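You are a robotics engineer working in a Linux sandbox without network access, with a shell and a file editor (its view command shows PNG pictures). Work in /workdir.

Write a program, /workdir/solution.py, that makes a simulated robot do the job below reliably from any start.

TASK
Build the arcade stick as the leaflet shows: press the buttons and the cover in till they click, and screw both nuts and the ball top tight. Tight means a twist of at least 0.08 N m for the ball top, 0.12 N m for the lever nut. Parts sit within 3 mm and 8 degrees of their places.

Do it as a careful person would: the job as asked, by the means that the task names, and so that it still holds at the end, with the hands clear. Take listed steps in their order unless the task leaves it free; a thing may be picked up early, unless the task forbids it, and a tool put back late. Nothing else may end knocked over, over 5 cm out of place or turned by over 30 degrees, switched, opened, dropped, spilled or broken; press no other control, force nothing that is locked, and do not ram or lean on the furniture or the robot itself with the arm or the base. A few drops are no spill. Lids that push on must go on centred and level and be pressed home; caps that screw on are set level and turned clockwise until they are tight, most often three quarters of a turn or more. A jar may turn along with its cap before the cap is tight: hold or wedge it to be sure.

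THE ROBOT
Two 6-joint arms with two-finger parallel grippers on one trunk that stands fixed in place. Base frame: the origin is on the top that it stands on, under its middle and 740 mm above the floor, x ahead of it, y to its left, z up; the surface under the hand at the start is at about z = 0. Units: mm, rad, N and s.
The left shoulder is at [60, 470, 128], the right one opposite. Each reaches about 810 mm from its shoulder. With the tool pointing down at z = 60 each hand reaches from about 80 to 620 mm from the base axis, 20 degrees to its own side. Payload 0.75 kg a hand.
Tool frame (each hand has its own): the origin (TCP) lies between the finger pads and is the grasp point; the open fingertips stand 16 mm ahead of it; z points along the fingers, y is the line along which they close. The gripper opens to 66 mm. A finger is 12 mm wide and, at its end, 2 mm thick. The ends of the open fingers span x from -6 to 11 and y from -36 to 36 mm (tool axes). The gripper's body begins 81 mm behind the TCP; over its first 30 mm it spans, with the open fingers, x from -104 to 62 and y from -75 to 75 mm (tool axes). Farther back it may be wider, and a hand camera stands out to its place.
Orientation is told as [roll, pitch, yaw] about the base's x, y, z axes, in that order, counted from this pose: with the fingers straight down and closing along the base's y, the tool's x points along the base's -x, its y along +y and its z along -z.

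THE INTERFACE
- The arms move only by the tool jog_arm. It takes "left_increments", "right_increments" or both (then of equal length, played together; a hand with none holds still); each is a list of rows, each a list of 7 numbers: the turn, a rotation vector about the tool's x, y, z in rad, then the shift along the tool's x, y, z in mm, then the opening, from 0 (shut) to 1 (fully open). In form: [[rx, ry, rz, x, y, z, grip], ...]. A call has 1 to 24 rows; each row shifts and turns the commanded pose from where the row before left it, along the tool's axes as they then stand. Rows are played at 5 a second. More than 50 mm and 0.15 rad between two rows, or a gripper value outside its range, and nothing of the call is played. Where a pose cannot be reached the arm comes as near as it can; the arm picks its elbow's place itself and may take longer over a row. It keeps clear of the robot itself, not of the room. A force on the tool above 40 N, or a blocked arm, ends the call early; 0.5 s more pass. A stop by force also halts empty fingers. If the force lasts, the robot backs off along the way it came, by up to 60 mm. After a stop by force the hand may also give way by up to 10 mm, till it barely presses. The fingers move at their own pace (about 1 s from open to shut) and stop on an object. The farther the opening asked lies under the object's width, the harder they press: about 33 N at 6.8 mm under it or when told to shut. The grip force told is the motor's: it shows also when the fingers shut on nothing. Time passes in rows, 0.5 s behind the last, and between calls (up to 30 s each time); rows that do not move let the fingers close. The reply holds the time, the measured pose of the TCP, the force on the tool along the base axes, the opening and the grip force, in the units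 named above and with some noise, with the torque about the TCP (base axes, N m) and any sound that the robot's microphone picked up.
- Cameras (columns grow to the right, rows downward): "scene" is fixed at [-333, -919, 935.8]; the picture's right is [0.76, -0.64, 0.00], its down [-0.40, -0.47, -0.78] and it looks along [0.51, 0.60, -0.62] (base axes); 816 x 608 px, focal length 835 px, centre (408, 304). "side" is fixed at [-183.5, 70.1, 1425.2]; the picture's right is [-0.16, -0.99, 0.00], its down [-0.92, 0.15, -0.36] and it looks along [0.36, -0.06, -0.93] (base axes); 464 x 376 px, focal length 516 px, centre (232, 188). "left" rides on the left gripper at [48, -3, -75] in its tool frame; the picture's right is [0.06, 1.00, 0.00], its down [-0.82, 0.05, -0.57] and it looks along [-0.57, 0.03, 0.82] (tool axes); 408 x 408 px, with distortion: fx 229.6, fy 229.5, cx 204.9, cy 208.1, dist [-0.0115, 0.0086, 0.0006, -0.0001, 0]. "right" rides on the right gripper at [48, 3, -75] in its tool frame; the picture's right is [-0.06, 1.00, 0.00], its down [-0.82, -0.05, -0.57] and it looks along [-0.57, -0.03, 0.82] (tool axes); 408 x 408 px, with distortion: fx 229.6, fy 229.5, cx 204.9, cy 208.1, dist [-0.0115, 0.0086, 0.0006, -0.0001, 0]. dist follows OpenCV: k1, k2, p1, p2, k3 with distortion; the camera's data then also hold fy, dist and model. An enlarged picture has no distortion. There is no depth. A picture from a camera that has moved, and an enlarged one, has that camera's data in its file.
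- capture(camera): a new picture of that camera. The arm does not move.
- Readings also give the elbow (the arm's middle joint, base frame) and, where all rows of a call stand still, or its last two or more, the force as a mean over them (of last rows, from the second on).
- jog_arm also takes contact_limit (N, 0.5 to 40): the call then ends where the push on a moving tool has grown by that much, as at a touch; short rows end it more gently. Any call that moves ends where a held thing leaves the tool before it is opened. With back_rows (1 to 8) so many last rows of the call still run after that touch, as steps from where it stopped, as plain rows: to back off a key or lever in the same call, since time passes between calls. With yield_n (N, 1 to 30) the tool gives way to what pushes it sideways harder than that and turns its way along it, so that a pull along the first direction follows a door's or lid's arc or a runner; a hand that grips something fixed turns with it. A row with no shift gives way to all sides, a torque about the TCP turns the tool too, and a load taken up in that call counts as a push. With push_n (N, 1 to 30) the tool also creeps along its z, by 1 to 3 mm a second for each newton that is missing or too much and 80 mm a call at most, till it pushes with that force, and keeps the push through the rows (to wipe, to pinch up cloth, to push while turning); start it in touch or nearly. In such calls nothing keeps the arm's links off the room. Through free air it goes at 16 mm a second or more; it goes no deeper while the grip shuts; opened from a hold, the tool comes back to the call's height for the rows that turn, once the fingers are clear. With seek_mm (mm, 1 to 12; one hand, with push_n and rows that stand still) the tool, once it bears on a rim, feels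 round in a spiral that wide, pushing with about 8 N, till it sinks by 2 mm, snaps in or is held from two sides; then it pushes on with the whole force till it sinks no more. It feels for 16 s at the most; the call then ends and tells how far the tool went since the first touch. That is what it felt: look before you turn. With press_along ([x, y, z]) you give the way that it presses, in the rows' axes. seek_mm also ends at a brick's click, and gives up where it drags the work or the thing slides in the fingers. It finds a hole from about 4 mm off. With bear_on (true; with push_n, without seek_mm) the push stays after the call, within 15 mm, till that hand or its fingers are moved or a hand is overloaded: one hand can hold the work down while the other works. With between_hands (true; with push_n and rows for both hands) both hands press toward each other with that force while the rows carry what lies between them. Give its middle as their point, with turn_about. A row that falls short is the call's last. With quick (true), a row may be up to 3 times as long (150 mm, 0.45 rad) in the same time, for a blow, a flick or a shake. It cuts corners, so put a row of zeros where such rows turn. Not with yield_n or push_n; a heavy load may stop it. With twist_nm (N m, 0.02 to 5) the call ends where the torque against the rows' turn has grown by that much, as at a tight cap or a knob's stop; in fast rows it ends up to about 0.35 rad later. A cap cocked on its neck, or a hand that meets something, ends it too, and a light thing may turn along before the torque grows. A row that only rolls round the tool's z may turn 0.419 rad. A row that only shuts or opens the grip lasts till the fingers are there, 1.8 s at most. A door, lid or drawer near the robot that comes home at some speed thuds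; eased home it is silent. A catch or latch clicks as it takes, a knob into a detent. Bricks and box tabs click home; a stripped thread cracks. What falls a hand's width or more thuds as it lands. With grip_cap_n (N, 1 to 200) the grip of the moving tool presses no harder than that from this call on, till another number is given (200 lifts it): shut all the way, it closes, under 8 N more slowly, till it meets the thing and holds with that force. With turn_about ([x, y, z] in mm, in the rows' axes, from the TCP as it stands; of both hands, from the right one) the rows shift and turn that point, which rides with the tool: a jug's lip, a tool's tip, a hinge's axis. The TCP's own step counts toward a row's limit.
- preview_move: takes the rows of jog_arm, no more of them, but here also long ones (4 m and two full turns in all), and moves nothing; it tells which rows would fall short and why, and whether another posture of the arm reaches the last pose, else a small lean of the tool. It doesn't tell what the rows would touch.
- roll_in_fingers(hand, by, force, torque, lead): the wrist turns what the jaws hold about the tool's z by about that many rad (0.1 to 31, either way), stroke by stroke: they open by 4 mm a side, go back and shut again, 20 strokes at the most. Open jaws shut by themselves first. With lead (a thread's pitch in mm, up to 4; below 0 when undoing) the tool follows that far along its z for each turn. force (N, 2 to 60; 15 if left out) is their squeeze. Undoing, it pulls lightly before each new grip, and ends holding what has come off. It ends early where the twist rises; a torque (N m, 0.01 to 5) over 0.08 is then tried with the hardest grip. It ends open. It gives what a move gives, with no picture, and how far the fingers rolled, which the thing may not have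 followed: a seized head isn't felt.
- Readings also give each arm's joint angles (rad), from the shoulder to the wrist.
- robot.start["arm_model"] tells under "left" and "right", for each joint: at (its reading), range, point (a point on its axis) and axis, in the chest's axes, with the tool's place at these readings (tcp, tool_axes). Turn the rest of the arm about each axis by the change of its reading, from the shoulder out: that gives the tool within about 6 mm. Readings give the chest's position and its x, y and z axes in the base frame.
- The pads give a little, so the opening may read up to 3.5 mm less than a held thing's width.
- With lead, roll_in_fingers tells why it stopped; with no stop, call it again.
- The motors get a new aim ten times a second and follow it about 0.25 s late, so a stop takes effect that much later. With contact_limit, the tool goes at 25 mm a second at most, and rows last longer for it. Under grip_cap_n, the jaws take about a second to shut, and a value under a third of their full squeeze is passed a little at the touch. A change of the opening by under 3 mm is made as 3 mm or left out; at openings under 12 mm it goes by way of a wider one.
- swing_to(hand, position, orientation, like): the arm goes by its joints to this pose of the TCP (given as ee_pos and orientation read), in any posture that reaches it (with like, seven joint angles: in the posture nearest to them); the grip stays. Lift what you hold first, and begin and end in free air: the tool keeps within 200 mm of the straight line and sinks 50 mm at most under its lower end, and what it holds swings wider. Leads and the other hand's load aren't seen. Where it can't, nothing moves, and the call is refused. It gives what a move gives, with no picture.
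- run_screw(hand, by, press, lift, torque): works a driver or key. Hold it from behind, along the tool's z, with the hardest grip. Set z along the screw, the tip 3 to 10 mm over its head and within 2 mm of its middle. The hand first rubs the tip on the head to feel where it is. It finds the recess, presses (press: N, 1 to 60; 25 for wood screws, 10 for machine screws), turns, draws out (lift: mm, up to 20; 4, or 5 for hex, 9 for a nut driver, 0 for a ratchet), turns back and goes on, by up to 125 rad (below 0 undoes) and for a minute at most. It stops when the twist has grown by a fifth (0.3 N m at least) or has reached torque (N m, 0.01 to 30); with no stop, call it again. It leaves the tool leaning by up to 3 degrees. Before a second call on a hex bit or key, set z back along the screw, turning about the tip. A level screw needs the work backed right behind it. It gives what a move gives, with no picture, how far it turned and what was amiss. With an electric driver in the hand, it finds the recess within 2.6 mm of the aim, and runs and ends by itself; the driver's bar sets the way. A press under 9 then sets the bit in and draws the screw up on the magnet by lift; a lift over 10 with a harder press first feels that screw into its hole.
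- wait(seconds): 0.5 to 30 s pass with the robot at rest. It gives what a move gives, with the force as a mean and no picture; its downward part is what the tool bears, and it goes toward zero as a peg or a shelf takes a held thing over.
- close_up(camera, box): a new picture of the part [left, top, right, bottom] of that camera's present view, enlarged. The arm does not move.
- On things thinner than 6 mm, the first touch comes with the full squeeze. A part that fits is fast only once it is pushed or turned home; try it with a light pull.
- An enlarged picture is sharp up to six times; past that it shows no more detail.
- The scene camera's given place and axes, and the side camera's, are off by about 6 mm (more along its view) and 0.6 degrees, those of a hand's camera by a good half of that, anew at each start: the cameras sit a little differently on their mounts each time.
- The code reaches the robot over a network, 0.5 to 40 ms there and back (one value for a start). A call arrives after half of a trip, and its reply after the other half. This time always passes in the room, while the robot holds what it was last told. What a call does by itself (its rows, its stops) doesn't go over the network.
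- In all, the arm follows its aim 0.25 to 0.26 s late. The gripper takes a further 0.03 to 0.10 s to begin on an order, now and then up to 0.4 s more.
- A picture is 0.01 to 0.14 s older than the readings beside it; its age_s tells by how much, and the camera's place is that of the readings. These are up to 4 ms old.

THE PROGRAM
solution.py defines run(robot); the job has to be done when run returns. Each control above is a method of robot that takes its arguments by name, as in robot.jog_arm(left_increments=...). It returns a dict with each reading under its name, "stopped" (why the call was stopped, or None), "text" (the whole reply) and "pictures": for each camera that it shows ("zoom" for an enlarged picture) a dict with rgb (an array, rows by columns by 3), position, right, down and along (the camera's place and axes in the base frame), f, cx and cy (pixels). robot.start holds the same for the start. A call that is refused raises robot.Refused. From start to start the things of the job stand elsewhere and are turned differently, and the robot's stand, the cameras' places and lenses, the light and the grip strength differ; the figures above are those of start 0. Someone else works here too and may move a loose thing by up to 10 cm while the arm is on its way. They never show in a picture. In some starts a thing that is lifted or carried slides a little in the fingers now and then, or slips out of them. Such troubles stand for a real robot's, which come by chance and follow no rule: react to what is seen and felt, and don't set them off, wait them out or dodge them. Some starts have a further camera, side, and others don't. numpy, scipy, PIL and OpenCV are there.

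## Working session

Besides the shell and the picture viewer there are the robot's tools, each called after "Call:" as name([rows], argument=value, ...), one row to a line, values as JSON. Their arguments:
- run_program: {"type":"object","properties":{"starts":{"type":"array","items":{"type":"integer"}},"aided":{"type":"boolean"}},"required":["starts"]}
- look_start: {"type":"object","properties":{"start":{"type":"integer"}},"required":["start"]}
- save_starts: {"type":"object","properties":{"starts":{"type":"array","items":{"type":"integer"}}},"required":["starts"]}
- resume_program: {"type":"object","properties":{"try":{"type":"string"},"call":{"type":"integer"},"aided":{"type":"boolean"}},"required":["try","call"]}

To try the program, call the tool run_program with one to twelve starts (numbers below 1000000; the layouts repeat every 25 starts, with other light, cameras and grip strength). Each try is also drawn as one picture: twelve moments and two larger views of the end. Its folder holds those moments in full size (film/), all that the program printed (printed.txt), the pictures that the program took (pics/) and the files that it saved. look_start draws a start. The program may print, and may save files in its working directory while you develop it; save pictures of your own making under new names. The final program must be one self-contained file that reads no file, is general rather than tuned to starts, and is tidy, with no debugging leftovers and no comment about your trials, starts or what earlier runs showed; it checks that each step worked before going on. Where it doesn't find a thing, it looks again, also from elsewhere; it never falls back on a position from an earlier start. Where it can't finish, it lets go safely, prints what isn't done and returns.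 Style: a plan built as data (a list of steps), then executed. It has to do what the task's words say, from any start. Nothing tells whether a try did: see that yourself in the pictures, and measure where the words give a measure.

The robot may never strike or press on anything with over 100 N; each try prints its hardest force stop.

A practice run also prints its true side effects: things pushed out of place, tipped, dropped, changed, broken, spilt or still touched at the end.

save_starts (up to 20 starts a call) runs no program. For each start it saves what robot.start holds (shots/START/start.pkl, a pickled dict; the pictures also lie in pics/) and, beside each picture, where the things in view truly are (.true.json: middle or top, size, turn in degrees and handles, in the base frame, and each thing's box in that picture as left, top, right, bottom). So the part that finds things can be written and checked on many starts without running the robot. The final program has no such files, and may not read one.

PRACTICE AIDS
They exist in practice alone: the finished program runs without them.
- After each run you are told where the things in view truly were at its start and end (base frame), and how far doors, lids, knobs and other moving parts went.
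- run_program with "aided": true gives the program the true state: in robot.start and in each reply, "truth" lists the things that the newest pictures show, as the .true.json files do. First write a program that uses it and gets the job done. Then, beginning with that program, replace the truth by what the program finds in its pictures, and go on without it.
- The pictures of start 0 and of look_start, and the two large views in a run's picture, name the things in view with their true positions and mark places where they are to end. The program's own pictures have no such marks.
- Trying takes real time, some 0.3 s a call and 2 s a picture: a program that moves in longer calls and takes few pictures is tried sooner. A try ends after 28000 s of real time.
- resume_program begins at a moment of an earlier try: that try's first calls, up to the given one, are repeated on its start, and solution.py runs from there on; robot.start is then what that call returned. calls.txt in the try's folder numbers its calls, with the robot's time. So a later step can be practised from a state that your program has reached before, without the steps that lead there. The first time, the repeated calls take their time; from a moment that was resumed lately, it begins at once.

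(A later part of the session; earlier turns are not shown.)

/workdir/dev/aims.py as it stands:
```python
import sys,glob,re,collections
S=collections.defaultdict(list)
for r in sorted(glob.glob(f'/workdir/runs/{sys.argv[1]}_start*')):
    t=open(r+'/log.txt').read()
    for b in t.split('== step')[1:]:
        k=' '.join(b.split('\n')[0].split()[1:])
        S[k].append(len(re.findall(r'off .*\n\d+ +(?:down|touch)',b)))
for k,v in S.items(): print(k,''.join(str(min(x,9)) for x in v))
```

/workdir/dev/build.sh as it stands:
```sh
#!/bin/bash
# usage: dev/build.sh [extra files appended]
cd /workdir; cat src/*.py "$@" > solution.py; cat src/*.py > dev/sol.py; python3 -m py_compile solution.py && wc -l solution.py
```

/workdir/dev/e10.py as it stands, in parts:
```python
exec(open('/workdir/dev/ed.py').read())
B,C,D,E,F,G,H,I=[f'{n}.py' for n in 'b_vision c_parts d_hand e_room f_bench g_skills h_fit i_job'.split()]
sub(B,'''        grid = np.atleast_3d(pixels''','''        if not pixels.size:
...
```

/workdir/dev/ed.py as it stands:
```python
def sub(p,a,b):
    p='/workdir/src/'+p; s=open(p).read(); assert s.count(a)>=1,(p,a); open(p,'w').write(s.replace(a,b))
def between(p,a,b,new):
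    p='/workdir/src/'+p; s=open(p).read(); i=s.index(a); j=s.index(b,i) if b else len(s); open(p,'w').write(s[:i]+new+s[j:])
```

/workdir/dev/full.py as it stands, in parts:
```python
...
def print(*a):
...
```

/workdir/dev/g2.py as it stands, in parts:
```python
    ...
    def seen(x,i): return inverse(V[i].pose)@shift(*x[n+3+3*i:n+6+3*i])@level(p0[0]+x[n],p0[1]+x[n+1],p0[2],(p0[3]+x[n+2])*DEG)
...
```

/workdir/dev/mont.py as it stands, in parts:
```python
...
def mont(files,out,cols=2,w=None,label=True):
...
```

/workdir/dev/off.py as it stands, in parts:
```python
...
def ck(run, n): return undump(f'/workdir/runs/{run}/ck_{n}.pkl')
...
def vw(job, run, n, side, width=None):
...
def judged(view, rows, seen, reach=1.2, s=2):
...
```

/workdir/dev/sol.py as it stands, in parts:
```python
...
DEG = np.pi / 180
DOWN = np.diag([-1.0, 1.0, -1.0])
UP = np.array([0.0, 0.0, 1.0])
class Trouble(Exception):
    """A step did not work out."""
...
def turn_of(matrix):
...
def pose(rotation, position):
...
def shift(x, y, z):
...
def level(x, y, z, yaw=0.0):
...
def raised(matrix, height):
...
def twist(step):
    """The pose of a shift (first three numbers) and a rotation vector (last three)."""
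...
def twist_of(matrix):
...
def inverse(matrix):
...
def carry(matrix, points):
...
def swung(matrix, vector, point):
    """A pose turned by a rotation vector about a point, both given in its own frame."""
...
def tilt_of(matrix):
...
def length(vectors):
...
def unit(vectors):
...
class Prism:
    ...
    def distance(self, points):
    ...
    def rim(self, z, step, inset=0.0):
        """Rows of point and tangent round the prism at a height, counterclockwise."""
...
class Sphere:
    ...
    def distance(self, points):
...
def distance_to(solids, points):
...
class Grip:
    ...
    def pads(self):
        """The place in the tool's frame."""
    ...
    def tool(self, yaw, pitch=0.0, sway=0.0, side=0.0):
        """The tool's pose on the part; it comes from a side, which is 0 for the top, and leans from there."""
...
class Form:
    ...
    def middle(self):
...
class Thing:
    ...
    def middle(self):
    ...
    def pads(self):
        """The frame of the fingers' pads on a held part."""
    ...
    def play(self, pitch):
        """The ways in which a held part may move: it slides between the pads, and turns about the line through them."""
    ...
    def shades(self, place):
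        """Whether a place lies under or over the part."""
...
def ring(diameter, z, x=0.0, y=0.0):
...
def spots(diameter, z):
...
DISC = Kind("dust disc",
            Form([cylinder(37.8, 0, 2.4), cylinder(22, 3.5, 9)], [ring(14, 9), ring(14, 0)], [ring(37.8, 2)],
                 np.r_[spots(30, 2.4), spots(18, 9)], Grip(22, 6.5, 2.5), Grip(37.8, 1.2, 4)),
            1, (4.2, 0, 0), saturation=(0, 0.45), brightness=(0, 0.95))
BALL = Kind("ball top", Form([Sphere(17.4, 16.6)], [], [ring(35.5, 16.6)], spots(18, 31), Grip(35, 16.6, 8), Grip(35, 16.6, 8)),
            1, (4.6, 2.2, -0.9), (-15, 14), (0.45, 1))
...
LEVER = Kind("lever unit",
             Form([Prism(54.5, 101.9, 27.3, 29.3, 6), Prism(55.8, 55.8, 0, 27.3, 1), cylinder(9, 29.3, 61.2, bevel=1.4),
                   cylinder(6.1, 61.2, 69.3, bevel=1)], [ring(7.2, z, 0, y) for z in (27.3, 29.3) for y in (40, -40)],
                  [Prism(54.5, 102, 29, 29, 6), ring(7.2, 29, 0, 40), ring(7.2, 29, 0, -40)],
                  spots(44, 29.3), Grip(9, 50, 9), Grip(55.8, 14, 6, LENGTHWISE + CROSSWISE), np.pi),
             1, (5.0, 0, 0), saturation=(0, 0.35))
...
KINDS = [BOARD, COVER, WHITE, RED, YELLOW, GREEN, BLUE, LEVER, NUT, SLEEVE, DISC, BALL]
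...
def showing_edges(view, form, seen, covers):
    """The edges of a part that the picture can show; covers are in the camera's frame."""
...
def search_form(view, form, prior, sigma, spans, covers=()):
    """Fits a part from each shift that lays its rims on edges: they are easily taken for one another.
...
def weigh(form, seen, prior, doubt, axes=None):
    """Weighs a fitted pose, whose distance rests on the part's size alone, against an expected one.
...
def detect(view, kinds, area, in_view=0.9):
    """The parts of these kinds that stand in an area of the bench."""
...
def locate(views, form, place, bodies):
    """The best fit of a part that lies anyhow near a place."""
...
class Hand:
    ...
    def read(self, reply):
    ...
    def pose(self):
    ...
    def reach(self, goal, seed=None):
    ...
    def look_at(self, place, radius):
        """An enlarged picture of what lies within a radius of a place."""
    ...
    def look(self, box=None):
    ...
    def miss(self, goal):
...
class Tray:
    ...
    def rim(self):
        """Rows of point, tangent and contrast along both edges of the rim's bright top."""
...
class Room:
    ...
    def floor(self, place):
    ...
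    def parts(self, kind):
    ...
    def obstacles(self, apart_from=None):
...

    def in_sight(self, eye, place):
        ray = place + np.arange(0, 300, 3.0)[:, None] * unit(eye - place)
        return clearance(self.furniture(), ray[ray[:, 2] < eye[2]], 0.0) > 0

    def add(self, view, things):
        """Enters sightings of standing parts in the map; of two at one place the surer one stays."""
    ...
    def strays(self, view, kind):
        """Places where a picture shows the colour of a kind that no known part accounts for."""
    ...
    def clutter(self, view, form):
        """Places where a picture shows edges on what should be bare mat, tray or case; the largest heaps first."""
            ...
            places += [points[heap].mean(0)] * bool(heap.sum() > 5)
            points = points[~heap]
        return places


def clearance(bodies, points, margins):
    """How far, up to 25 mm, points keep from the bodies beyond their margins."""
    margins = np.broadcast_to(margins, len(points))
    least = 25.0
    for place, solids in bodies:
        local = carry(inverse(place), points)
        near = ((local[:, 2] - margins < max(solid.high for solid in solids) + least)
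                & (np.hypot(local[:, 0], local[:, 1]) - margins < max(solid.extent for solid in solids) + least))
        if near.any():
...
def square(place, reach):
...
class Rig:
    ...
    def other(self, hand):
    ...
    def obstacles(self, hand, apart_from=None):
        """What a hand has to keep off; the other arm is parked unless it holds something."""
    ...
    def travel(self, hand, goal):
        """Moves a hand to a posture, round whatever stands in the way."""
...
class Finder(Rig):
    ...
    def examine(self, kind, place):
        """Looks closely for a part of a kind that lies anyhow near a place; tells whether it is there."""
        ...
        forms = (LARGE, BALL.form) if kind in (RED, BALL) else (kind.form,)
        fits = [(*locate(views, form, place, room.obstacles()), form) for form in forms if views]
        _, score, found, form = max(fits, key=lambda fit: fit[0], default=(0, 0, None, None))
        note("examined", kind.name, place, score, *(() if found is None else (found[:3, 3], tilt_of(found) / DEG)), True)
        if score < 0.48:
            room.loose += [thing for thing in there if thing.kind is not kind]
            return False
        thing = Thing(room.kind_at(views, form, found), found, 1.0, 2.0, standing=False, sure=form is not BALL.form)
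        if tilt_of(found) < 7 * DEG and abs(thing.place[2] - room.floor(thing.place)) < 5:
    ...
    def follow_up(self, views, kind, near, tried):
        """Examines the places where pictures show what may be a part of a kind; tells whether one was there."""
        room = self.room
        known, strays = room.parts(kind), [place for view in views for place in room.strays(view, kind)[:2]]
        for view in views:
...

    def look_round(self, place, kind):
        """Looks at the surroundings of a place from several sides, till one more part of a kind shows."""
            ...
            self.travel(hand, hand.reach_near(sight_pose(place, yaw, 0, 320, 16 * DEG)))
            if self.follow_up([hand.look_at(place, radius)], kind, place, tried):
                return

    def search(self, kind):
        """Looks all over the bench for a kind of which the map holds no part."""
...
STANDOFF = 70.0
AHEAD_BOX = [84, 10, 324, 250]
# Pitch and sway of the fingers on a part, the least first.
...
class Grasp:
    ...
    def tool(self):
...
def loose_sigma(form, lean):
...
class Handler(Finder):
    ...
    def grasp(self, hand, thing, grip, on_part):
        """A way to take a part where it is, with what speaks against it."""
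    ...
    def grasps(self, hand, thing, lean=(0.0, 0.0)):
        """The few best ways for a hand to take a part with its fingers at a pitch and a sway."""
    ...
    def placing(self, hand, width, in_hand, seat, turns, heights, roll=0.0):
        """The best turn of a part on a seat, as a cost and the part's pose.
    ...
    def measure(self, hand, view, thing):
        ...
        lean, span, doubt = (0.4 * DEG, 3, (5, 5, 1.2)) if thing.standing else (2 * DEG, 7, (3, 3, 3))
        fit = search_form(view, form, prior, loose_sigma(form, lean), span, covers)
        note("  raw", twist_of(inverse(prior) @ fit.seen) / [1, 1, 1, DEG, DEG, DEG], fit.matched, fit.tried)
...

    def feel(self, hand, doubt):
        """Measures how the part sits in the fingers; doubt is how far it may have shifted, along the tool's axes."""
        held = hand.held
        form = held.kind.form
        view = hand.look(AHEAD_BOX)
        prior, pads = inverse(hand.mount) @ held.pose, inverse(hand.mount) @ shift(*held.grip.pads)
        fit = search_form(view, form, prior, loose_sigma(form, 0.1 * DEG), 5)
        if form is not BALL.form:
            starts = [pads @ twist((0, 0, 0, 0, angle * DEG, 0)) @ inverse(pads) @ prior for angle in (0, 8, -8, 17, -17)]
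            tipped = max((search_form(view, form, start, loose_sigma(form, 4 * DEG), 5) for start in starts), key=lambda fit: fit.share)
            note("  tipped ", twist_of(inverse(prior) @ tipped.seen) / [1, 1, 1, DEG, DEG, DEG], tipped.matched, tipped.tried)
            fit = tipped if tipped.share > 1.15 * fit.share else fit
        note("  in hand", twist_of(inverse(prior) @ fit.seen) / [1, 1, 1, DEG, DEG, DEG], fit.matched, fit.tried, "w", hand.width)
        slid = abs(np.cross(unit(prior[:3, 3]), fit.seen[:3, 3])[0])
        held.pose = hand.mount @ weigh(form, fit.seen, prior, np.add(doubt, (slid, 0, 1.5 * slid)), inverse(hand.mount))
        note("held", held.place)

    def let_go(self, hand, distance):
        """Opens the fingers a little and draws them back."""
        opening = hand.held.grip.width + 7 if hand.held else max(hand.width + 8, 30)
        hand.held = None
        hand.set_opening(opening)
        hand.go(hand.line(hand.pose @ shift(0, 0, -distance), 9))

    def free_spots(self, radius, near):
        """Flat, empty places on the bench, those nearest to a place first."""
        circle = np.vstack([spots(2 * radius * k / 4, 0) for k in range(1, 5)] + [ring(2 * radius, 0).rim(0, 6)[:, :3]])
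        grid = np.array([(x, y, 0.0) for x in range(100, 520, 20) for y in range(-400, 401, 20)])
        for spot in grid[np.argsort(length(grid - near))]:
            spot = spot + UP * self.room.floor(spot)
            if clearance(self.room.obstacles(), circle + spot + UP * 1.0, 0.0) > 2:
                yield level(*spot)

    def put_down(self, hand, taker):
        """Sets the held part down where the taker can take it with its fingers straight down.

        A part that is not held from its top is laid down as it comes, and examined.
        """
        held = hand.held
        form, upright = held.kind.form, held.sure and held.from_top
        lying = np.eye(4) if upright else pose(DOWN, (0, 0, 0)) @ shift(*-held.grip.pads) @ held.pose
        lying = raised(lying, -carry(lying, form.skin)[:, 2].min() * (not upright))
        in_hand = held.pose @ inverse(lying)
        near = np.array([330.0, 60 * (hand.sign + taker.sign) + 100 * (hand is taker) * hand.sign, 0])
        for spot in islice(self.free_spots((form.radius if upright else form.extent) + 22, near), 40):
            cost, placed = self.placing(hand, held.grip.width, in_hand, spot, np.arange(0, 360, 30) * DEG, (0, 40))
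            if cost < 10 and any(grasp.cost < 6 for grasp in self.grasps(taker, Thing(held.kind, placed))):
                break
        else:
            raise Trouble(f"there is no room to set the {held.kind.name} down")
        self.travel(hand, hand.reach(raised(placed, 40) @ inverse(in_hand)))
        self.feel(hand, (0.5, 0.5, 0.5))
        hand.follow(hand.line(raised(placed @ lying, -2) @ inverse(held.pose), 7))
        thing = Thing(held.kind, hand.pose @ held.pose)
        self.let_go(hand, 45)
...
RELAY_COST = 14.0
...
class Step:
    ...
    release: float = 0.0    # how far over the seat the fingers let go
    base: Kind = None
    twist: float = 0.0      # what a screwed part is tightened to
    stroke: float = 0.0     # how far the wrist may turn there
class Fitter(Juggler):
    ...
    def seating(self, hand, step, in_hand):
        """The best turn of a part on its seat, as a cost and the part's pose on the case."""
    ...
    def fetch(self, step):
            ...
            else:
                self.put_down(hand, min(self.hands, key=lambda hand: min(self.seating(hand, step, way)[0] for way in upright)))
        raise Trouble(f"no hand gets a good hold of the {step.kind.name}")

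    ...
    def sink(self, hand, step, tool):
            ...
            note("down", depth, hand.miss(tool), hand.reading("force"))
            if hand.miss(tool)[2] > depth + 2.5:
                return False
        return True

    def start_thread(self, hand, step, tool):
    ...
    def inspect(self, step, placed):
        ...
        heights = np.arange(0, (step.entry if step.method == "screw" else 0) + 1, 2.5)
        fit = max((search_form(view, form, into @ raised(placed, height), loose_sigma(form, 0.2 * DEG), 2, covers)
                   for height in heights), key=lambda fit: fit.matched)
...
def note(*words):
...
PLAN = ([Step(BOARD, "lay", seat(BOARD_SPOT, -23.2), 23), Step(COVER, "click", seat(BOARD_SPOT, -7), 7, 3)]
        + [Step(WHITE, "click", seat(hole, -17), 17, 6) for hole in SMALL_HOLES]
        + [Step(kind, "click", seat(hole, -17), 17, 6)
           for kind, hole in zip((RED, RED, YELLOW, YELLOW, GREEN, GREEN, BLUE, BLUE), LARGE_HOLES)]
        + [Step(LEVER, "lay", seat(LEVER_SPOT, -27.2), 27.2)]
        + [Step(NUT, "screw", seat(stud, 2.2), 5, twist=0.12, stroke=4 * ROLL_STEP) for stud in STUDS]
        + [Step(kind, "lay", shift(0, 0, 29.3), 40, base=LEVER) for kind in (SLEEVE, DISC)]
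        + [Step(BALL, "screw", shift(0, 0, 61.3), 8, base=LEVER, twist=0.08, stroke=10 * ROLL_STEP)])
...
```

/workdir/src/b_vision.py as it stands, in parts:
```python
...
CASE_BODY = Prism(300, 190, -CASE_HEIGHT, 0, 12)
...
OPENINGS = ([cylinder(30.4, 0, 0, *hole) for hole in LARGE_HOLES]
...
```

View /workdir/v/a.png

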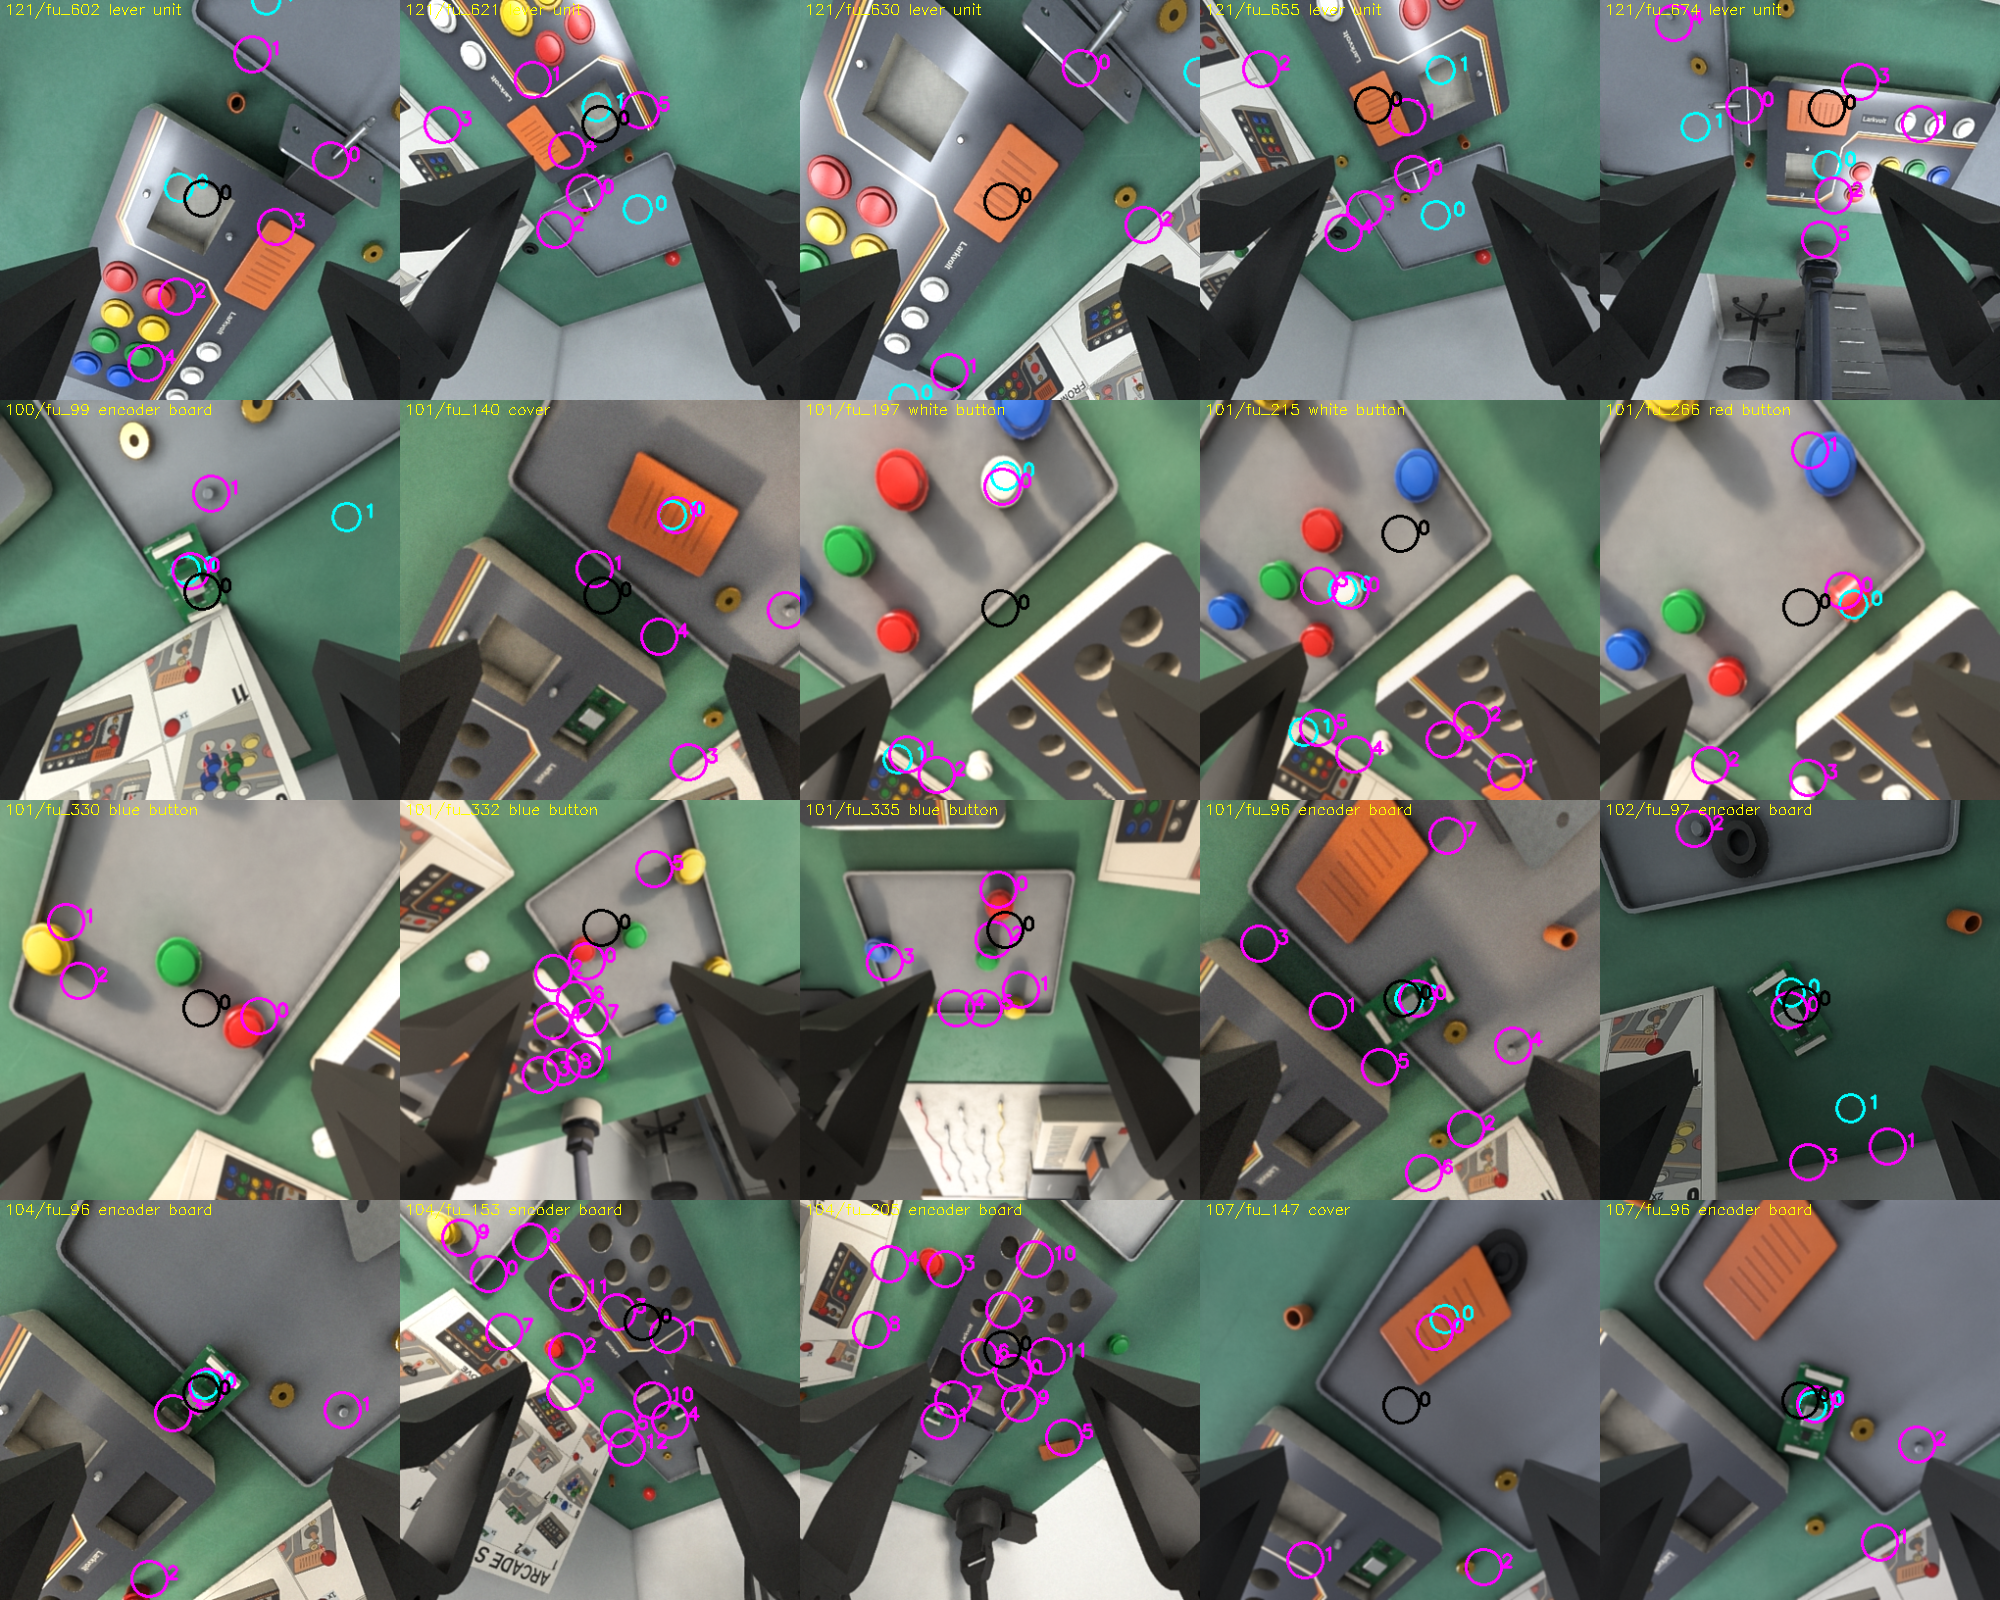

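```bash
cd /workdir; cat > dev/e11.py <<'EOF'
exec(open('/workdir/dev/ed.py').read())
B,C,D,E,F,G,H,I=[f'{n}.py' for n in 'b_vision c_parts d_hand e_room f_bench g_skills h_fit i_job'.split()]
sub(E,'''            points = points[~heap]
        return places
''','''            points = points[~heap]
        return places

    def leads(self, views, kind):
        """Places where pictures show what may be a fallen part of a kind, the likeliest first."""
        telling = 0.4 if kind in (LEVER, DISC) else 1.2     # grey is the colour of much else
        hints = [(place, weight / rank) for view in views
                 for weight, places in ((1.0, self.clutter(view, kind.form)), (telling, self.strays(view, kind)))
                 for rank, place in enumerate(places[:2], 1)]
        return sorted((place for place, _ in hints),
                      key=lambda place: -sum(weight for other, weight in hints if length(place - other) < 20))
''')
between(G,'''        fits = [(*locate(views''','''        thing = Thing(room.kind_at''','''        fits = [(*locate(views, form, place, room.obstacles()), form) for form in forms if views]
        _, score, found, form = max(fits, key=lambda fit: fit[0], default=(0, 0, None, None))
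        note("examined", kind.name, place, score, *(() if found is None else (found[:3, 3], tilt_of(found) / DEG, room.depth_of(form, found))), True)
        if score < 0.54 or room.depth_of(form, found) > 8:
            room.loose += [thing for thing in there if thing.kind is not kind]
            return False
''')
sub(E,'''    def in_sight(self''','''    def depth_of(self, form, place):
        """How deep a part at a pose would stick in the bench, or in the case away from its openings."""
        points = carry(place, form.skin)
        on_case = carry(inverse(self.case), points)
        in_case = np.minimum(-CASE_BODY.distance(on_case), distance_to(OPENINGS, on_case * (1, 1, 0)))
        return max(-points[:, 2].min(), in_case.max())

    def in_sight(self''')
between(G,'''        known, strays = room.parts''','''    def look_round''','''        known = room.parts(kind)
        for view in views:
            room.add(view, detect(view, KINDS, square(near, 170 if len(views) == 1 else 900)))
        new = [thing for thing in room.parts(kind) if not any(other.shades(thing.middle) for other in known)]
        room.loose = [thing for thing in room.loose if thing not in new]
        leads = [thing.middle for thing in new] + room.leads(views, kind)
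        note("leads", len(new), np.round(leads[:6]).tolist())
        untried = (place for place in leads if all(length(place - other) > 15 for other in tried))
        for place in islice(untried, len(new) + 2 + len(views) // 3):
            tried.append(place)
            if self.examine(kind, place):
                return True
        return False

''')
sub(G,'''            if self.follow_up([hand.look_at(place, radius)], kind, place, tried):
                return
''','''            if self.follow_up([hand.look_at(place, radius)], kind, place, tried):
                return
        self.examine(kind, place + UP * kind.form.middle[2])
''')
sub(G,'AHEAD_BOX = [84, 10, 324, 250]','AHEAD_BOX, HELD_BOX = [84, 10, 324, 250], [84, 28, 324, 268]')
sub(G,'loose_sigma(form, lean), span, covers)','loose_sigma(form, lean), (span, span), covers)')
between(G,'''    def feel(self''','''    def let_go''','''    def feel(self, hand, doubt):
        """Measures how the part sits in the fingers; gives the angle by which it has turned there.

        doubt is how far it may have shifted, along the tool's axes.
        """
        def search(angles, pitch):
            starts = [prior @ held.pads @ twist((0, 0, 0, 0, angle * DEG, 0)) @ inverse(held.pads) for angle in angles]
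            return max((search_form(view, form, start, held.play(pitch), (0, 6)) for start in starts), key=lambda fit: fit.share)

        held, view = hand.held, hand.look(HELD_BOX)
        form, prior = held.kind.form, inverse(hand.mount) @ held.pose
        fit = search([0], 0.1 * DEG)
        for angles, enough in (((0, 8, -8, 17, -17), 0.87), (np.r_[26:90:9, -26:-90:-9], 0.62)):
            if form is not BALL.form and fit.share < enough:
                tipped = search(angles, 4 * DEG)
                note("  tipped ", twist_of(inverse(prior) @ tipped.seen) / [1, 1, 1, DEG, DEG, DEG], tipped.matched, tipped.tried)
                fit = tipped if tipped.share > 1.15 * fit.share else fit
        note("  in hand", twist_of(inverse(prior) @ fit.seen) / [1, 1, 1, DEG, DEG, DEG], fit.matched, fit.tried, "w", hand.width)
        turned = turn_of(inverse(prior) @ fit.seen)
        prior = swung(prior, turned, held.pads[:3, 3])
        slid = abs(np.cross(unit(prior[:3, 3]), fit.seen[:3, 3])[0])
        held.pose = hand.mount @ weigh(form, fit.seen, prior, np.add(doubt, (slid, 0, 1.5 * slid)), inverse(hand.mount))
        note("held", held.place)
        return length(turned)

''')
between(G,'''    def free_spots''','''        self.travel(hand, hand.reach(raised(placed, 40) @ inverse(in_hand)))''','''    def free_spots(self, radius, near):
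        """Flat, empty places on the bench, those nearest to a place first; the left tray, with its peg, has none."""
        circle = np.vstack([spots(2 * radius * k / 4, 0) for k in range(1, 5)] + [ring(2 * radius, 0).rim(0, 6)[:, :3]])
        grid = np.array([(x, y, 0.0) for x in range(100, 601, 20) for y in range(-520, 521, 20)])
        for spot in grid[np.argsort(length(grid - near))]:
            spot = spot + UP * self.room.floor(spot)
            if (spot[1] < 0 or spot[2] == 0) and clearance(self.room.obstacles(), circle + spot + UP * 1.0, 0.0) > 2:
                yield level(*spot)

    def resting_place(self, hand, taker, in_hand, radius):
        """A pose in which a hand can set its part down, and the taker, or else that hand itself, can take it from above."""
        near = np.array([330.0, 60 * (hand.sign + taker.sign) + 100 * (hand is taker) * hand.sign, 0])
        for spot in islice(self.free_spots(radius + 22, near), 200 if hand is taker else 60):
            cost, placed = self.placing(hand, hand.held.grip.width, in_hand, spot, np.arange(0, 360, 30) * DEG, (0, 40))
            if cost < 10 and any(grasp.cost < 6 for grasp in self.grasps(taker, Thing(hand.held.kind, placed))):
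                return placed
        if hand is taker:
            raise Trouble(f"there is no room to set the {hand.held.kind.name} down")
        return self.resting_place(hand, hand, in_hand, radius)

    def put_down(self, hand, taker):
        """Sets the held part down for a hand to take; one that is not held from its top is laid down as it comes, and examined."""
        held = hand.held
        form, upright = held.kind.form, held.sure and held.from_top
        lying = np.eye(4) if upright else pose(DOWN, (0, 0, 0)) @ inverse(held.pads)
        lying = raised(lying, -carry(lying, form.skin)[:, 2].min() * (not upright))
        in_hand = held.pose @ inverse(lying)
        placed = self.resting_place(hand, taker, in_hand, form.radius if upright else form.extent)
''')
sub(H,'''                self.put_down(hand, min(self.hands, key=lambda hand: min(self.seating(hand, step, way)[0] for way in upright)))
''','''                costs = {taker: min(self.seating(taker, step, way)[0] for way in upright) for taker in self.hands}
                self.put_down(hand, hand if costs[hand] < RELAY_COST or not held.sure else min(costs, key=costs.get))
''')
sub(H,'''        self.feel(hand, (0.5, 0.5, 0.5))
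        return placed
''','''        if self.feel(hand, (0.5, 0.5, 0.5)) > 12 * DEG:
            raise Trouble(f"the {step.kind.name} has turned in the fingers")
        return placed
''')
sub(H,'loose_sigma(form, 0.2 * DEG), 2, covers)','loose_sigma(form, 0.2 * DEG), (2, 2), covers)')
sub(H,'''    base: Kind = None
''','''    caught: float = 0.0     # from how far over the seat the part slides home by itself
    base: Kind = None
''')
sub(H,'''            if hand.miss(tool)[2] > depth + 2.5:
                return False
        return True
''','''            if hand.miss(tool)[2] > depth + 2.5:
                return hand.miss(tool)[2] < step.caught
        return True
''')
sub(I,'shift(0, 0, 29.3), 40, base=LEVER)','shift(0, 0, 29.3), 40, caught=27, base=LEVER)')
EOF
python3 dev/e11.py; dev/build.sh; grep -h "examined" runs/04[01]_*/log.txt runs/039*/log.txt | sed 's/\[[^]]*\]//' | awk '{$1="";print}' | cut -c1-70 | sort -k2,3 | head -70; grep -n "== step 17" -A32 runs/041_start11[3-6]/log.txt | grep -v "case\|tipped" | head -5; python3 dev/aims.py 041
```

```text
2538 solution.py
 examined cover 0.82 [283.62 258.81 3.31] 0.58 True
 examined cover 0.82 [333.99 47. 49.9 ] 1.13 True
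 examined cover 0.86 [255.56 227.29 3.61] 0.29 True
 examined cover [235.67 270.5 10.83] 0.85 3.16
 examined cover [281.47 228.92 8.96] 0.82 0.71
 examined cover [306.5 224.18 12.91] 0.84 171.51
 examined dust disc 0.84 [287.48 356.48 3.65] 0.04 True
 examined dust disc 0.88 [321.46 241.4 3.84] 0.11 True
 examined encoder board 0.87 [341.78 257.05 9.97] 9.83 True
 examined encoder board [ 92.62 221.72 7.57] 0.88 0.15
 examined encoder board [230.51 245.98 17.88] 0.82 8.48
 examined encoder board [304.21 168.48 18.78] 0.78 18.87
 examined encoder board [304.22 168.81 18.87] 0.76 18.92
 examined encoder board [304.35 168.76 18.82] 0.72 18.82
 examined encoder board [313.56 202.63 17.18] 0.81 7.84
 examined encoder board [328.01 189.4 18.3 ] 0.82 8.69
 examined encoder board [400.86 164.41 18.91] 0.87 15.38
 examined encoder board [442.65 185.43 20.05] 0.82 18.44
 examined encoder board [517.65 313.08 7.76] 0.84 0.27
 examined lever unit -0.0 [278.45 216.77 -34.2 ] 2.6 True
 examined lever unit -0.05 [340.77 161.78 -53.34] 48.09 True
 examined lever unit 0 True
 examined lever unit 0.02 [229.9 54.12 17.28] 1.44 True
 examined lever unit 0.06 [203.19 65.61 7.18] 28.71 True
 examined lever unit 0.07 [346.35 258.78 63.19] 155.6 True
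 examined lever unit 0.08 [248.84 39.7 13.77] 7.84 True
 examined lever unit 0.09 [250.51 45.95 18.96] 22.75 True
 examined lever unit 0.17 [243.38 80.92 68.28] 179.71 True
 examined lever unit 0.17 [421.43 214.01 -32.51] 26.04 True
 examined lever unit 0.19 [227.87 66.34 67.69] 177.81 True
 examined lever unit 0.2 [258.4 3.47 85.51] 128.47 True
 examined lever unit 0.21 [ 197.3 -257.51 -28.49] 22.48 True
 examined lever unit 0.21 [ 393.67 -205.55 -26.92] 46.71 True
 examined lever unit 0.26 [ 223.39 -244.04 14.17] 125.14 True
 examined lever unit 0.26 [ 341.67 -147.83 69.73] 175.23 True
 examined lever unit 0.31 [ 203.29 -159.64 31.84] 30.53 True
 examined lever unit 0.32 [214.28 -61.68 53.78] 139.37 True
 examined lever unit 0.32 [304.19 182.45 -35.71] 44.24 True
 examined lever unit 0.33 [232.14 174.28 -27.5 ] 51.11 True
 examined lever unit 0.34 [ 243.76 -153.54 10.97] 4.76 True
 examined lever unit 0.36 [187.76 77.08 20.14] 27.17 True
 examined lever unit 0.37 [ 387.6 -210.3 -30.25] 47.15 True
 examined lever unit 0.38 [ 216.08 -242.86 -0.63] 113.38 True
 examined lever unit 0.39 [264.84 61.87 58.05] 51.01 True
 examined lever unit 0.41 [339.93 -92.21 63.85] 129.04 True
 examined lever unit 0.44 [193.04 65.36 10.05] 43.65 True
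 examined lever unit 0.51 [236.51 54.25 58.75] 178.74 True
 examined lever unit 0.75 [256.17 351.35 3.36] 0.08 True
 examined red button [ 236.51 -223.24 19.19] 0.73 82.57
 examined white button [ 209.7 -216.48 5.49] 0.1 132.06
 examined white button [ 227.33 -265.08 17.62] 0.66 0.09
 examined white button [ 297.23 -263.59 17.58] 0.65 0.03
 examined white button [ 478.2 -157.95 -0.29] 0.37 20.35
 examined white button [388.11 21.99 12.91] 0.73 82.47
 examined white button [479.84 -29.85 16.52] 0.13 97.3
 examined yellow button 0.77 [ 324.05 -201.93 17.48] 82.78 True
runs/041_start113/log.txt:469:== step 17 dust disc
runs/041_start113/log.txt-470-668   grasp left [397.06 278.39   4.  ] 1.01 34 0.0 True
runs/041_start113/log.txt-471-671     raw [-0.02  0.01 -0.27  0.04  0.01  0.  ] 360 418
runs/041_start113/log.txt-472-673     raw [-0.11  0.1  -0.19 -0.06 -0.02  0.  ] 361 415
runs/041_start113/log.txt-473-675   width 19.4 [-0.78  0.14  0.1 ] [1.9, -1.0, 8.5]
encoder board 111111111211
cover 113111811111
white button 111111111111121111111111111111111111
red button 111111111111111114111111
yellow button 111121111111222114121226
green button 1111111111111111211111
blue button 1111211111111111112111
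lever unit 12111111101
nut 11111111111111111111
sleeve 1111114111
dust disc 1411111391
ball top 1111111111
```

```bash
cd /workdir; cat > dev/fe.py <<'EOF'
exec(open('/workdir/dev/off.py').read())
import re
out=[]
def note(*w): out.append(w)
for run in sys.argv[1:]:
    cks=sorted(int(f.split('_')[-1][:-4]) for f in glob.glob(f'/workdir/runs/{run}/ck_*.pkl')); job=ck(run,cks[0])
    L=open(f'/workdir/runs/{run}/log.txt').read().split('\n'); held=None
    for i,l in enumerate(L):
        if l.startswith('== step'): kind=PLAN[int(l.split()[2])].kind
        if ' grasp ' in l: side=int(l.split()[2]=='right'); lean=float(l.split()[-2]); held=None
        if 'in hand' in l and lean<1 and kind is not LEVER:
            n=int(l.split()[0]); v=vw(job,run,n,side); h=job.hands[side]; h.look=lambda box: v
            first=held is None
            if first: held=Thing(kind,inverse(kind.form.grip.tool(kind.form.grip.yaws[0])),grip=kind.form.grip)
            h.held=held; out.clear(); t=time.time(); a=job.feel(h,(0.8,3,0.8) if first else (.5,.5,.5))
            m=[w for w in out if 'in hand' in w[0]][0]; old=re.findall(r'\] (\d+) (\d+)',l)[0]; oldp=np.array(L[i+1].split('[')[1].strip(']').split(),float)
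            d=held.place-oldp
            if abs(d).max()>.25 or a>1*DEG or m[2]/m[3]<.62: print(run[-3:],n,kind.name,f'old {int(old[0])/int(old[1]):.2f} new {m[2]/m[3]:.2f} turn {a/DEG:.1f}',d,len(out)-2,f'{time.time()-t:.1f}s',flush=True)
EOF
(timeout 550 python3 dev/fe.py 041_start135 041_start112 041_start114 > v/1.txt 2>&1 &  timeout 550 python3 dev/fe.py 041_start116 041_start118 041_start120 > v/2.txt 2>&1; wait); cat v/1.txt v/2.txt
```

```text
112 139 white button old 0.77 new 0.78 turn 0.0 [-0.24 -0.    0.35] 1 0.8s
112 143 white button old 0.68 new 0.69 turn 0.0 [-0.18  0.01  0.28] 1 0.6s
112 167 white button old 0.72 new 0.74 turn 0.1 [-0.14 -0.    0.33] 1 0.5s
112 171 white button old 0.63 new 0.64 turn 0.1 [-0.13  0.    0.27] 1 0.5s
112 701 ball top old 0.92 new 0.91 turn 0.0 [ 0.97 -0.33 -0.05] 0 0.0s
114 113 cover old 0.65 new 0.83 turn 0.1 [-0.12  0.11  2.28] 1 1.0s
114 117 cover old 0.65 new 0.75 turn 0.0 [-0.11  0.02  2.16] 1 0.6s
114 130 cover old 0.65 new 0.79 turn 1.8 [-0.46  0.16  1.54] 1 0.6s
114 137 cover old 0.63 new 0.79 turn 0.0 [-0.44  0.17  1.47] 1 0.6s
114 336 yellow button old 0.70 new 0.68 turn 0.0 [ 0.31  0.16 -0.54] 1 0.7s
114 340 yellow button old 0.71 new 0.71 turn 0.0 [ 0.25  0.   -0.38] 1 0.6s
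114 347 yellow button old 0.72 new 0.71 turn 0.0 [ 0.21 -0.01 -0.29] 1 1.6s
114 811 ball top old 0.96 new 0.92 turn 0.0 [ 0.87 -0.45  0.08] 0 0.0s
116 148 white button old 0.67 new 0.67 turn 0.1 [ 0.13  0.01 -0.29] 1 0.6s
116 151 white button old 0.61 new 0.61 turn 0.0 [ 0.11  0.01 -0.22] 2 2.3s
116 242 red button old 0.76 new 0.75 turn 0.0 [ 0.15  0.02 -0.28] 1 0.8s
116 307 yellow button old 0.74 new 0.74 turn 0.1 [ 0.29  0.04 -0.37] 1 0.6s
116 310 yellow button old 0.76 new 0.75 turn 0.1 [ 0.24  0.02 -0.3 ] 1 0.6s
118 115 cover old 0.65 new 0.69 turn 62.5 [ 7.21 -1.86 -3.77] 2 2.2s
118 119 cover old 0.60 new 0.63 turn 0.8 [ 7.3  -1.92 -4.24] 1 0.6s
118 152 cover old 0.74 new 0.76 turn 0.3 [-0.04 -0.17  0.26] 1 0.6s
118 156 cover old 0.67 new 0.76 turn 2.4 [-0.26  0.16  1.41] 1 0.6s
118 163 cover old 0.63 new 0.77 turn 1.8 [-0.55 -0.23  2.52] 1 0.6s
118 174 cover old 0.63 new 0.76 turn 0.1 [-0.63 -0.3   2.61] 1 0.6s
118 181 cover old 0.68 new 0.79 turn 3.6 [-0.14  0.09  2.74] 1 0.6s
118 188 cover old 0.61 new 0.77 turn 3.6 [-0.66 -0.17  2.68] 1 1.2s
118 195 cover old 0.61 new 0.75 turn 0.0 [-0.68  0.4   2.68] 1 1.1s
118 204 cover old 0.60 new 0.75 turn 0.1 [-0.68  0.45  2.65] 1 1.0s
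118 256 white button old 0.69 new 0.70 turn 0.0 [-0.27 -0.02  0.48] 1 0.6s
118 260 white button old 0.65 new 0.66 turn 0.0 [-0.22 -0.01  0.38] 1 0.6s
118 494 yellow button old 0.72 new 0.71 turn 4.3 [ 0.06 -0.43  0.13] 1 1.6s
118 597 blue button old 0.74 new 0.74 turn 0.0 [ 0.18  0.01 -0.3 ] 1 0.7s
118 760 nut old 0.91 new 0.88 turn 0.0 [-0.2  0.1  0.5] 0 0.1s
118 764 nut old 0.82 new 0.80 turn 0.0 [-0.18 -0.03  0.44] 1 0.3s
120 357 yellow button old 0.75 new 0.75 turn 0.0 [-0.35  0.01  0.47] 1 0.7s
120 361 yellow button old 0.67 new 0.67 turn 0.0 [-0.35  0.02  0.4 ] 1 0.7s
120 372 yellow button old 0.65 new 0.64 turn 0.0 [-0.32  0.    0.35] 1 0.7s
120 385 yellow button old 0.69 new 0.64 turn 0.0 [-0.3   0.01  0.29] 1 0.6s
120 396 yellow button old 0.72 new 0.67 turn 0.0 [-0.33 -0.02  0.25] 1 0.7s
120 495 blue button old 0.80 new 0.80 turn 0.0 [-0.11  0.02  0.29] 1 0.7s
120 733 sleeve old 0.80 new 0.82 turn 0.0 [-0.21 -0.01  0.51] 1 0.3s
120 737 sleeve old 0.87 new 0.82 turn 0.0 [-0.21 -0.01  0.46] 1 0.3s
120 797 dust disc old 0.74 new 0.76 turn 1.4 [-0.13 -0.02 -0.05] 1 0.4s
120 830 dust disc old 0.89 new 0.90 turn 7.8 [ 0.03  0.01 -0.05] 1 0.4s
120 891 dust disc old 0.84 new 0.84 turn 4.1 [-0.03 -0.18  0.08] 1 0.4s
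120 966 ball top old 0.94 new 0.91 turn 0.0 [ 0.72 -0.24  0.23] 0 0.0s
```

```bash
cd /workdir; grep -n "== step 1 " -A14 runs/041_start118/log.txt | cut -c1-150; grep -n "== step 8" -A22 runs/041_start135/log.txt | cut -c1-150; cat > dev/fe2.py <<'EOF'
exec(open('/workdir/dev/off.py').read())
def note(*w): print(*w)
ims=[]
for run,n,side,kind,pitch in eval(sys.argv[1]):
    cks=sorted(int(f.split('_')[-1][:-4]) for f in glob.glob(f'/workdir/runs/{run}/ck_*.pkl')); job=ck(run,cks[0])
    v=vw(job,run,n,side); h=job.hands[side]; h.look=lambda box: v
    h.held=Thing(kind,inverse(kind.form.grip.tool(kind.form.grip.yaws[0],pitch*DEG)),grip=kind.form.grip)
    print(job.feel(h,(.8,3,.8))/DEG); seen=inverse(h.mount)@h.held.pose
    ims.append(judged(v,showing_edges(v,kind.form,seen,()),seen,2.0))
mont(ims,'/workdir/v/a.png',2)
EOF
```

```text
25:== step 1 cover
26-106   grasp left [489.85 353.07   0.  ] 1.29 62 0.0 True
27-108     raw [ 0.02  0.05 -0.1   0.05  0.06  0.14] 144 302
28-110     raw [-0.2   1.08  0.24  0.19  0.05  0.05] 162 301
29-114   width 48.7 [-0.03  1.36 -0.78] [0.7, -0.1, 6.0]
30-115     tipped  [ 0.89  1.87  0.63  2.07  0.29 -0.13] 169 259
31-115     in hand [ 0.89  1.87  0.63  2.07  0.29 -0.13] 169 259 w 48.7
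32-115   held [ 3.22  1.87 19.08]
33-119     tipped  [-0.12 -0.08  0.37 -0.52  0.68  0.06] 160 262
34-119     in hand [ 0.01  0.06 -0.03 -0.02  0.01  0.07] 155 259 w 48.7
35-119   held [ 3.22  1.93 19.1 ]
36-120     case [0.3  0.21 0.11] [ 0.02  0.   -0.23] 82 84
37-122     case [-0.34 -0.09 -0.7 ] [0.   0.09 0.16] 86 104
38-122   off [-0.15 -1.67  1.34]
39-124     case [-0.06  0.33 -0.17] [0.02 0.05 0.05] 79 101
196:== step 8 yellow button
197-330   grasp right [ 177.15 -417.18    0.  ] 6.98 45.7 22.0 True
198-333     raw [-0.08 -0.04  1.03 -0.07  0.07 -0.  ] 411 671
199-335     raw [ 0.54  0.15 -0.87 -0.2   0.27 -0.  ] 433 624
200-340   width 31.9 [ 1.05  1.08 -0.78] [1.3, 1.4, -0.7]
201-341     tipped  [ 1.67  0.4  -0.45  1.18 -4.9  -0.01] 420 540
202-341     in hand [ 0.05 -0.02 -0.02 -0.02  0.01 -0.  ] 389 501 w 31.9
203-341   held [-2.46 -0.03 28.78]
204-345     tipped  [ 1.84  0.5  -0.72  1.52 -5.6  -0.  ] 218 541
205-345     in hand [-0.1  -0.02 -0.15  0.   -0.   -0.  ] 186 500 w 31.9
206-345   held [-2.39 -0.02 28.89]
207-346     case [-0.43 -0.57 -0.07] [ 0.08  0.05 -0.05] 553 644
208-348     case [ 0.16 -0.19 -0.08] [ 0.1   0.02 -0.01] 395 475
209-348   off [0.31 0.15 2.88]
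210-349   down 11.5 [ 2.83  1.12 14.88] [-0.2, -1.1, 8.3]
211-352     tipped  [ 0.64  0.43 -0.62  1.08 -1.94 -0.  ] 209 504
212-352     in hand [-0.09  0.02  0.04  0.   -0.    0.  ] 187 502 w 31.9
213-352   held [-2.32  0.02 28.92]
214-353     case [0.1  0.02 0.07] [0.09 0.05 0.06] 545 643
215-355     case [ 0.14  0.19 -0.06] [ 0.12 -0.09 -0.06] 400 485
216-355   off [ 0.25 -0.29  5.49]
217-356   down 11.5 [ 2.18  1.13 15.04] [-0.3, -0.9, 6.9]
218-359     tipped  [ 2.89  0.69 -0.68  2.06 -7.94 -0.01] 219 543
```

```bash
cd /workdir; python3 dev/fe2.py "[('041_start118',115,0,COVER,0),('041_start114',113,0,COVER,0),('041_start135',345,1,YELLOW,22),('041_start135',341,1,YELLOW,22)]"
```

```text
  tipped  [ 0.18  0.01  1.69  0.03  0.19 -0.25] 284 482
  tipped  [-7.04  0.    5.21 -0.45 62.49 -0.81] 249 361
  in hand [-7.04  0.    5.21 -0.45 62.49 -0.81] 249 361 w 48.7
held [10.43  0.01 15.31]
62.499105076049446
  tipped  [ 1.03  0.01  0.71  0.   -0.1   0.14] 353 422
  in hand [ 1.    0.    0.73  0.   -0.02  0.13] 352 422 w 48.7
held [ 2.4   0.   19.77]
0.13183042216224958
  tipped  [  7.33   0.01   3.09  -0.   -16.82  -0.  ] 255 607
  tipped  [ 19.01  -0.04  17.34   0.05 -87.21   0.04] 479 609
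  in hand [ 19.01  -0.04  17.34   0.05 -87.21   0.04] 479 609 w 31.9
held [-13.25  -0.04  20.07]
87.21212372930381
  tipped  [ 3.23 -0.03  3.31 -0.02  0.13  0.  ] 269 528
  tipped  [ 13.73  -0.     5.83  -0.01 -48.17  -0.  ] 398 515
  in hand [ 13.73  -0.     5.83  -0.01 -48.17  -0.  ] 398 515 w 31.9
held [-4.07 -0.01 28.81]
48.167101233108774
```

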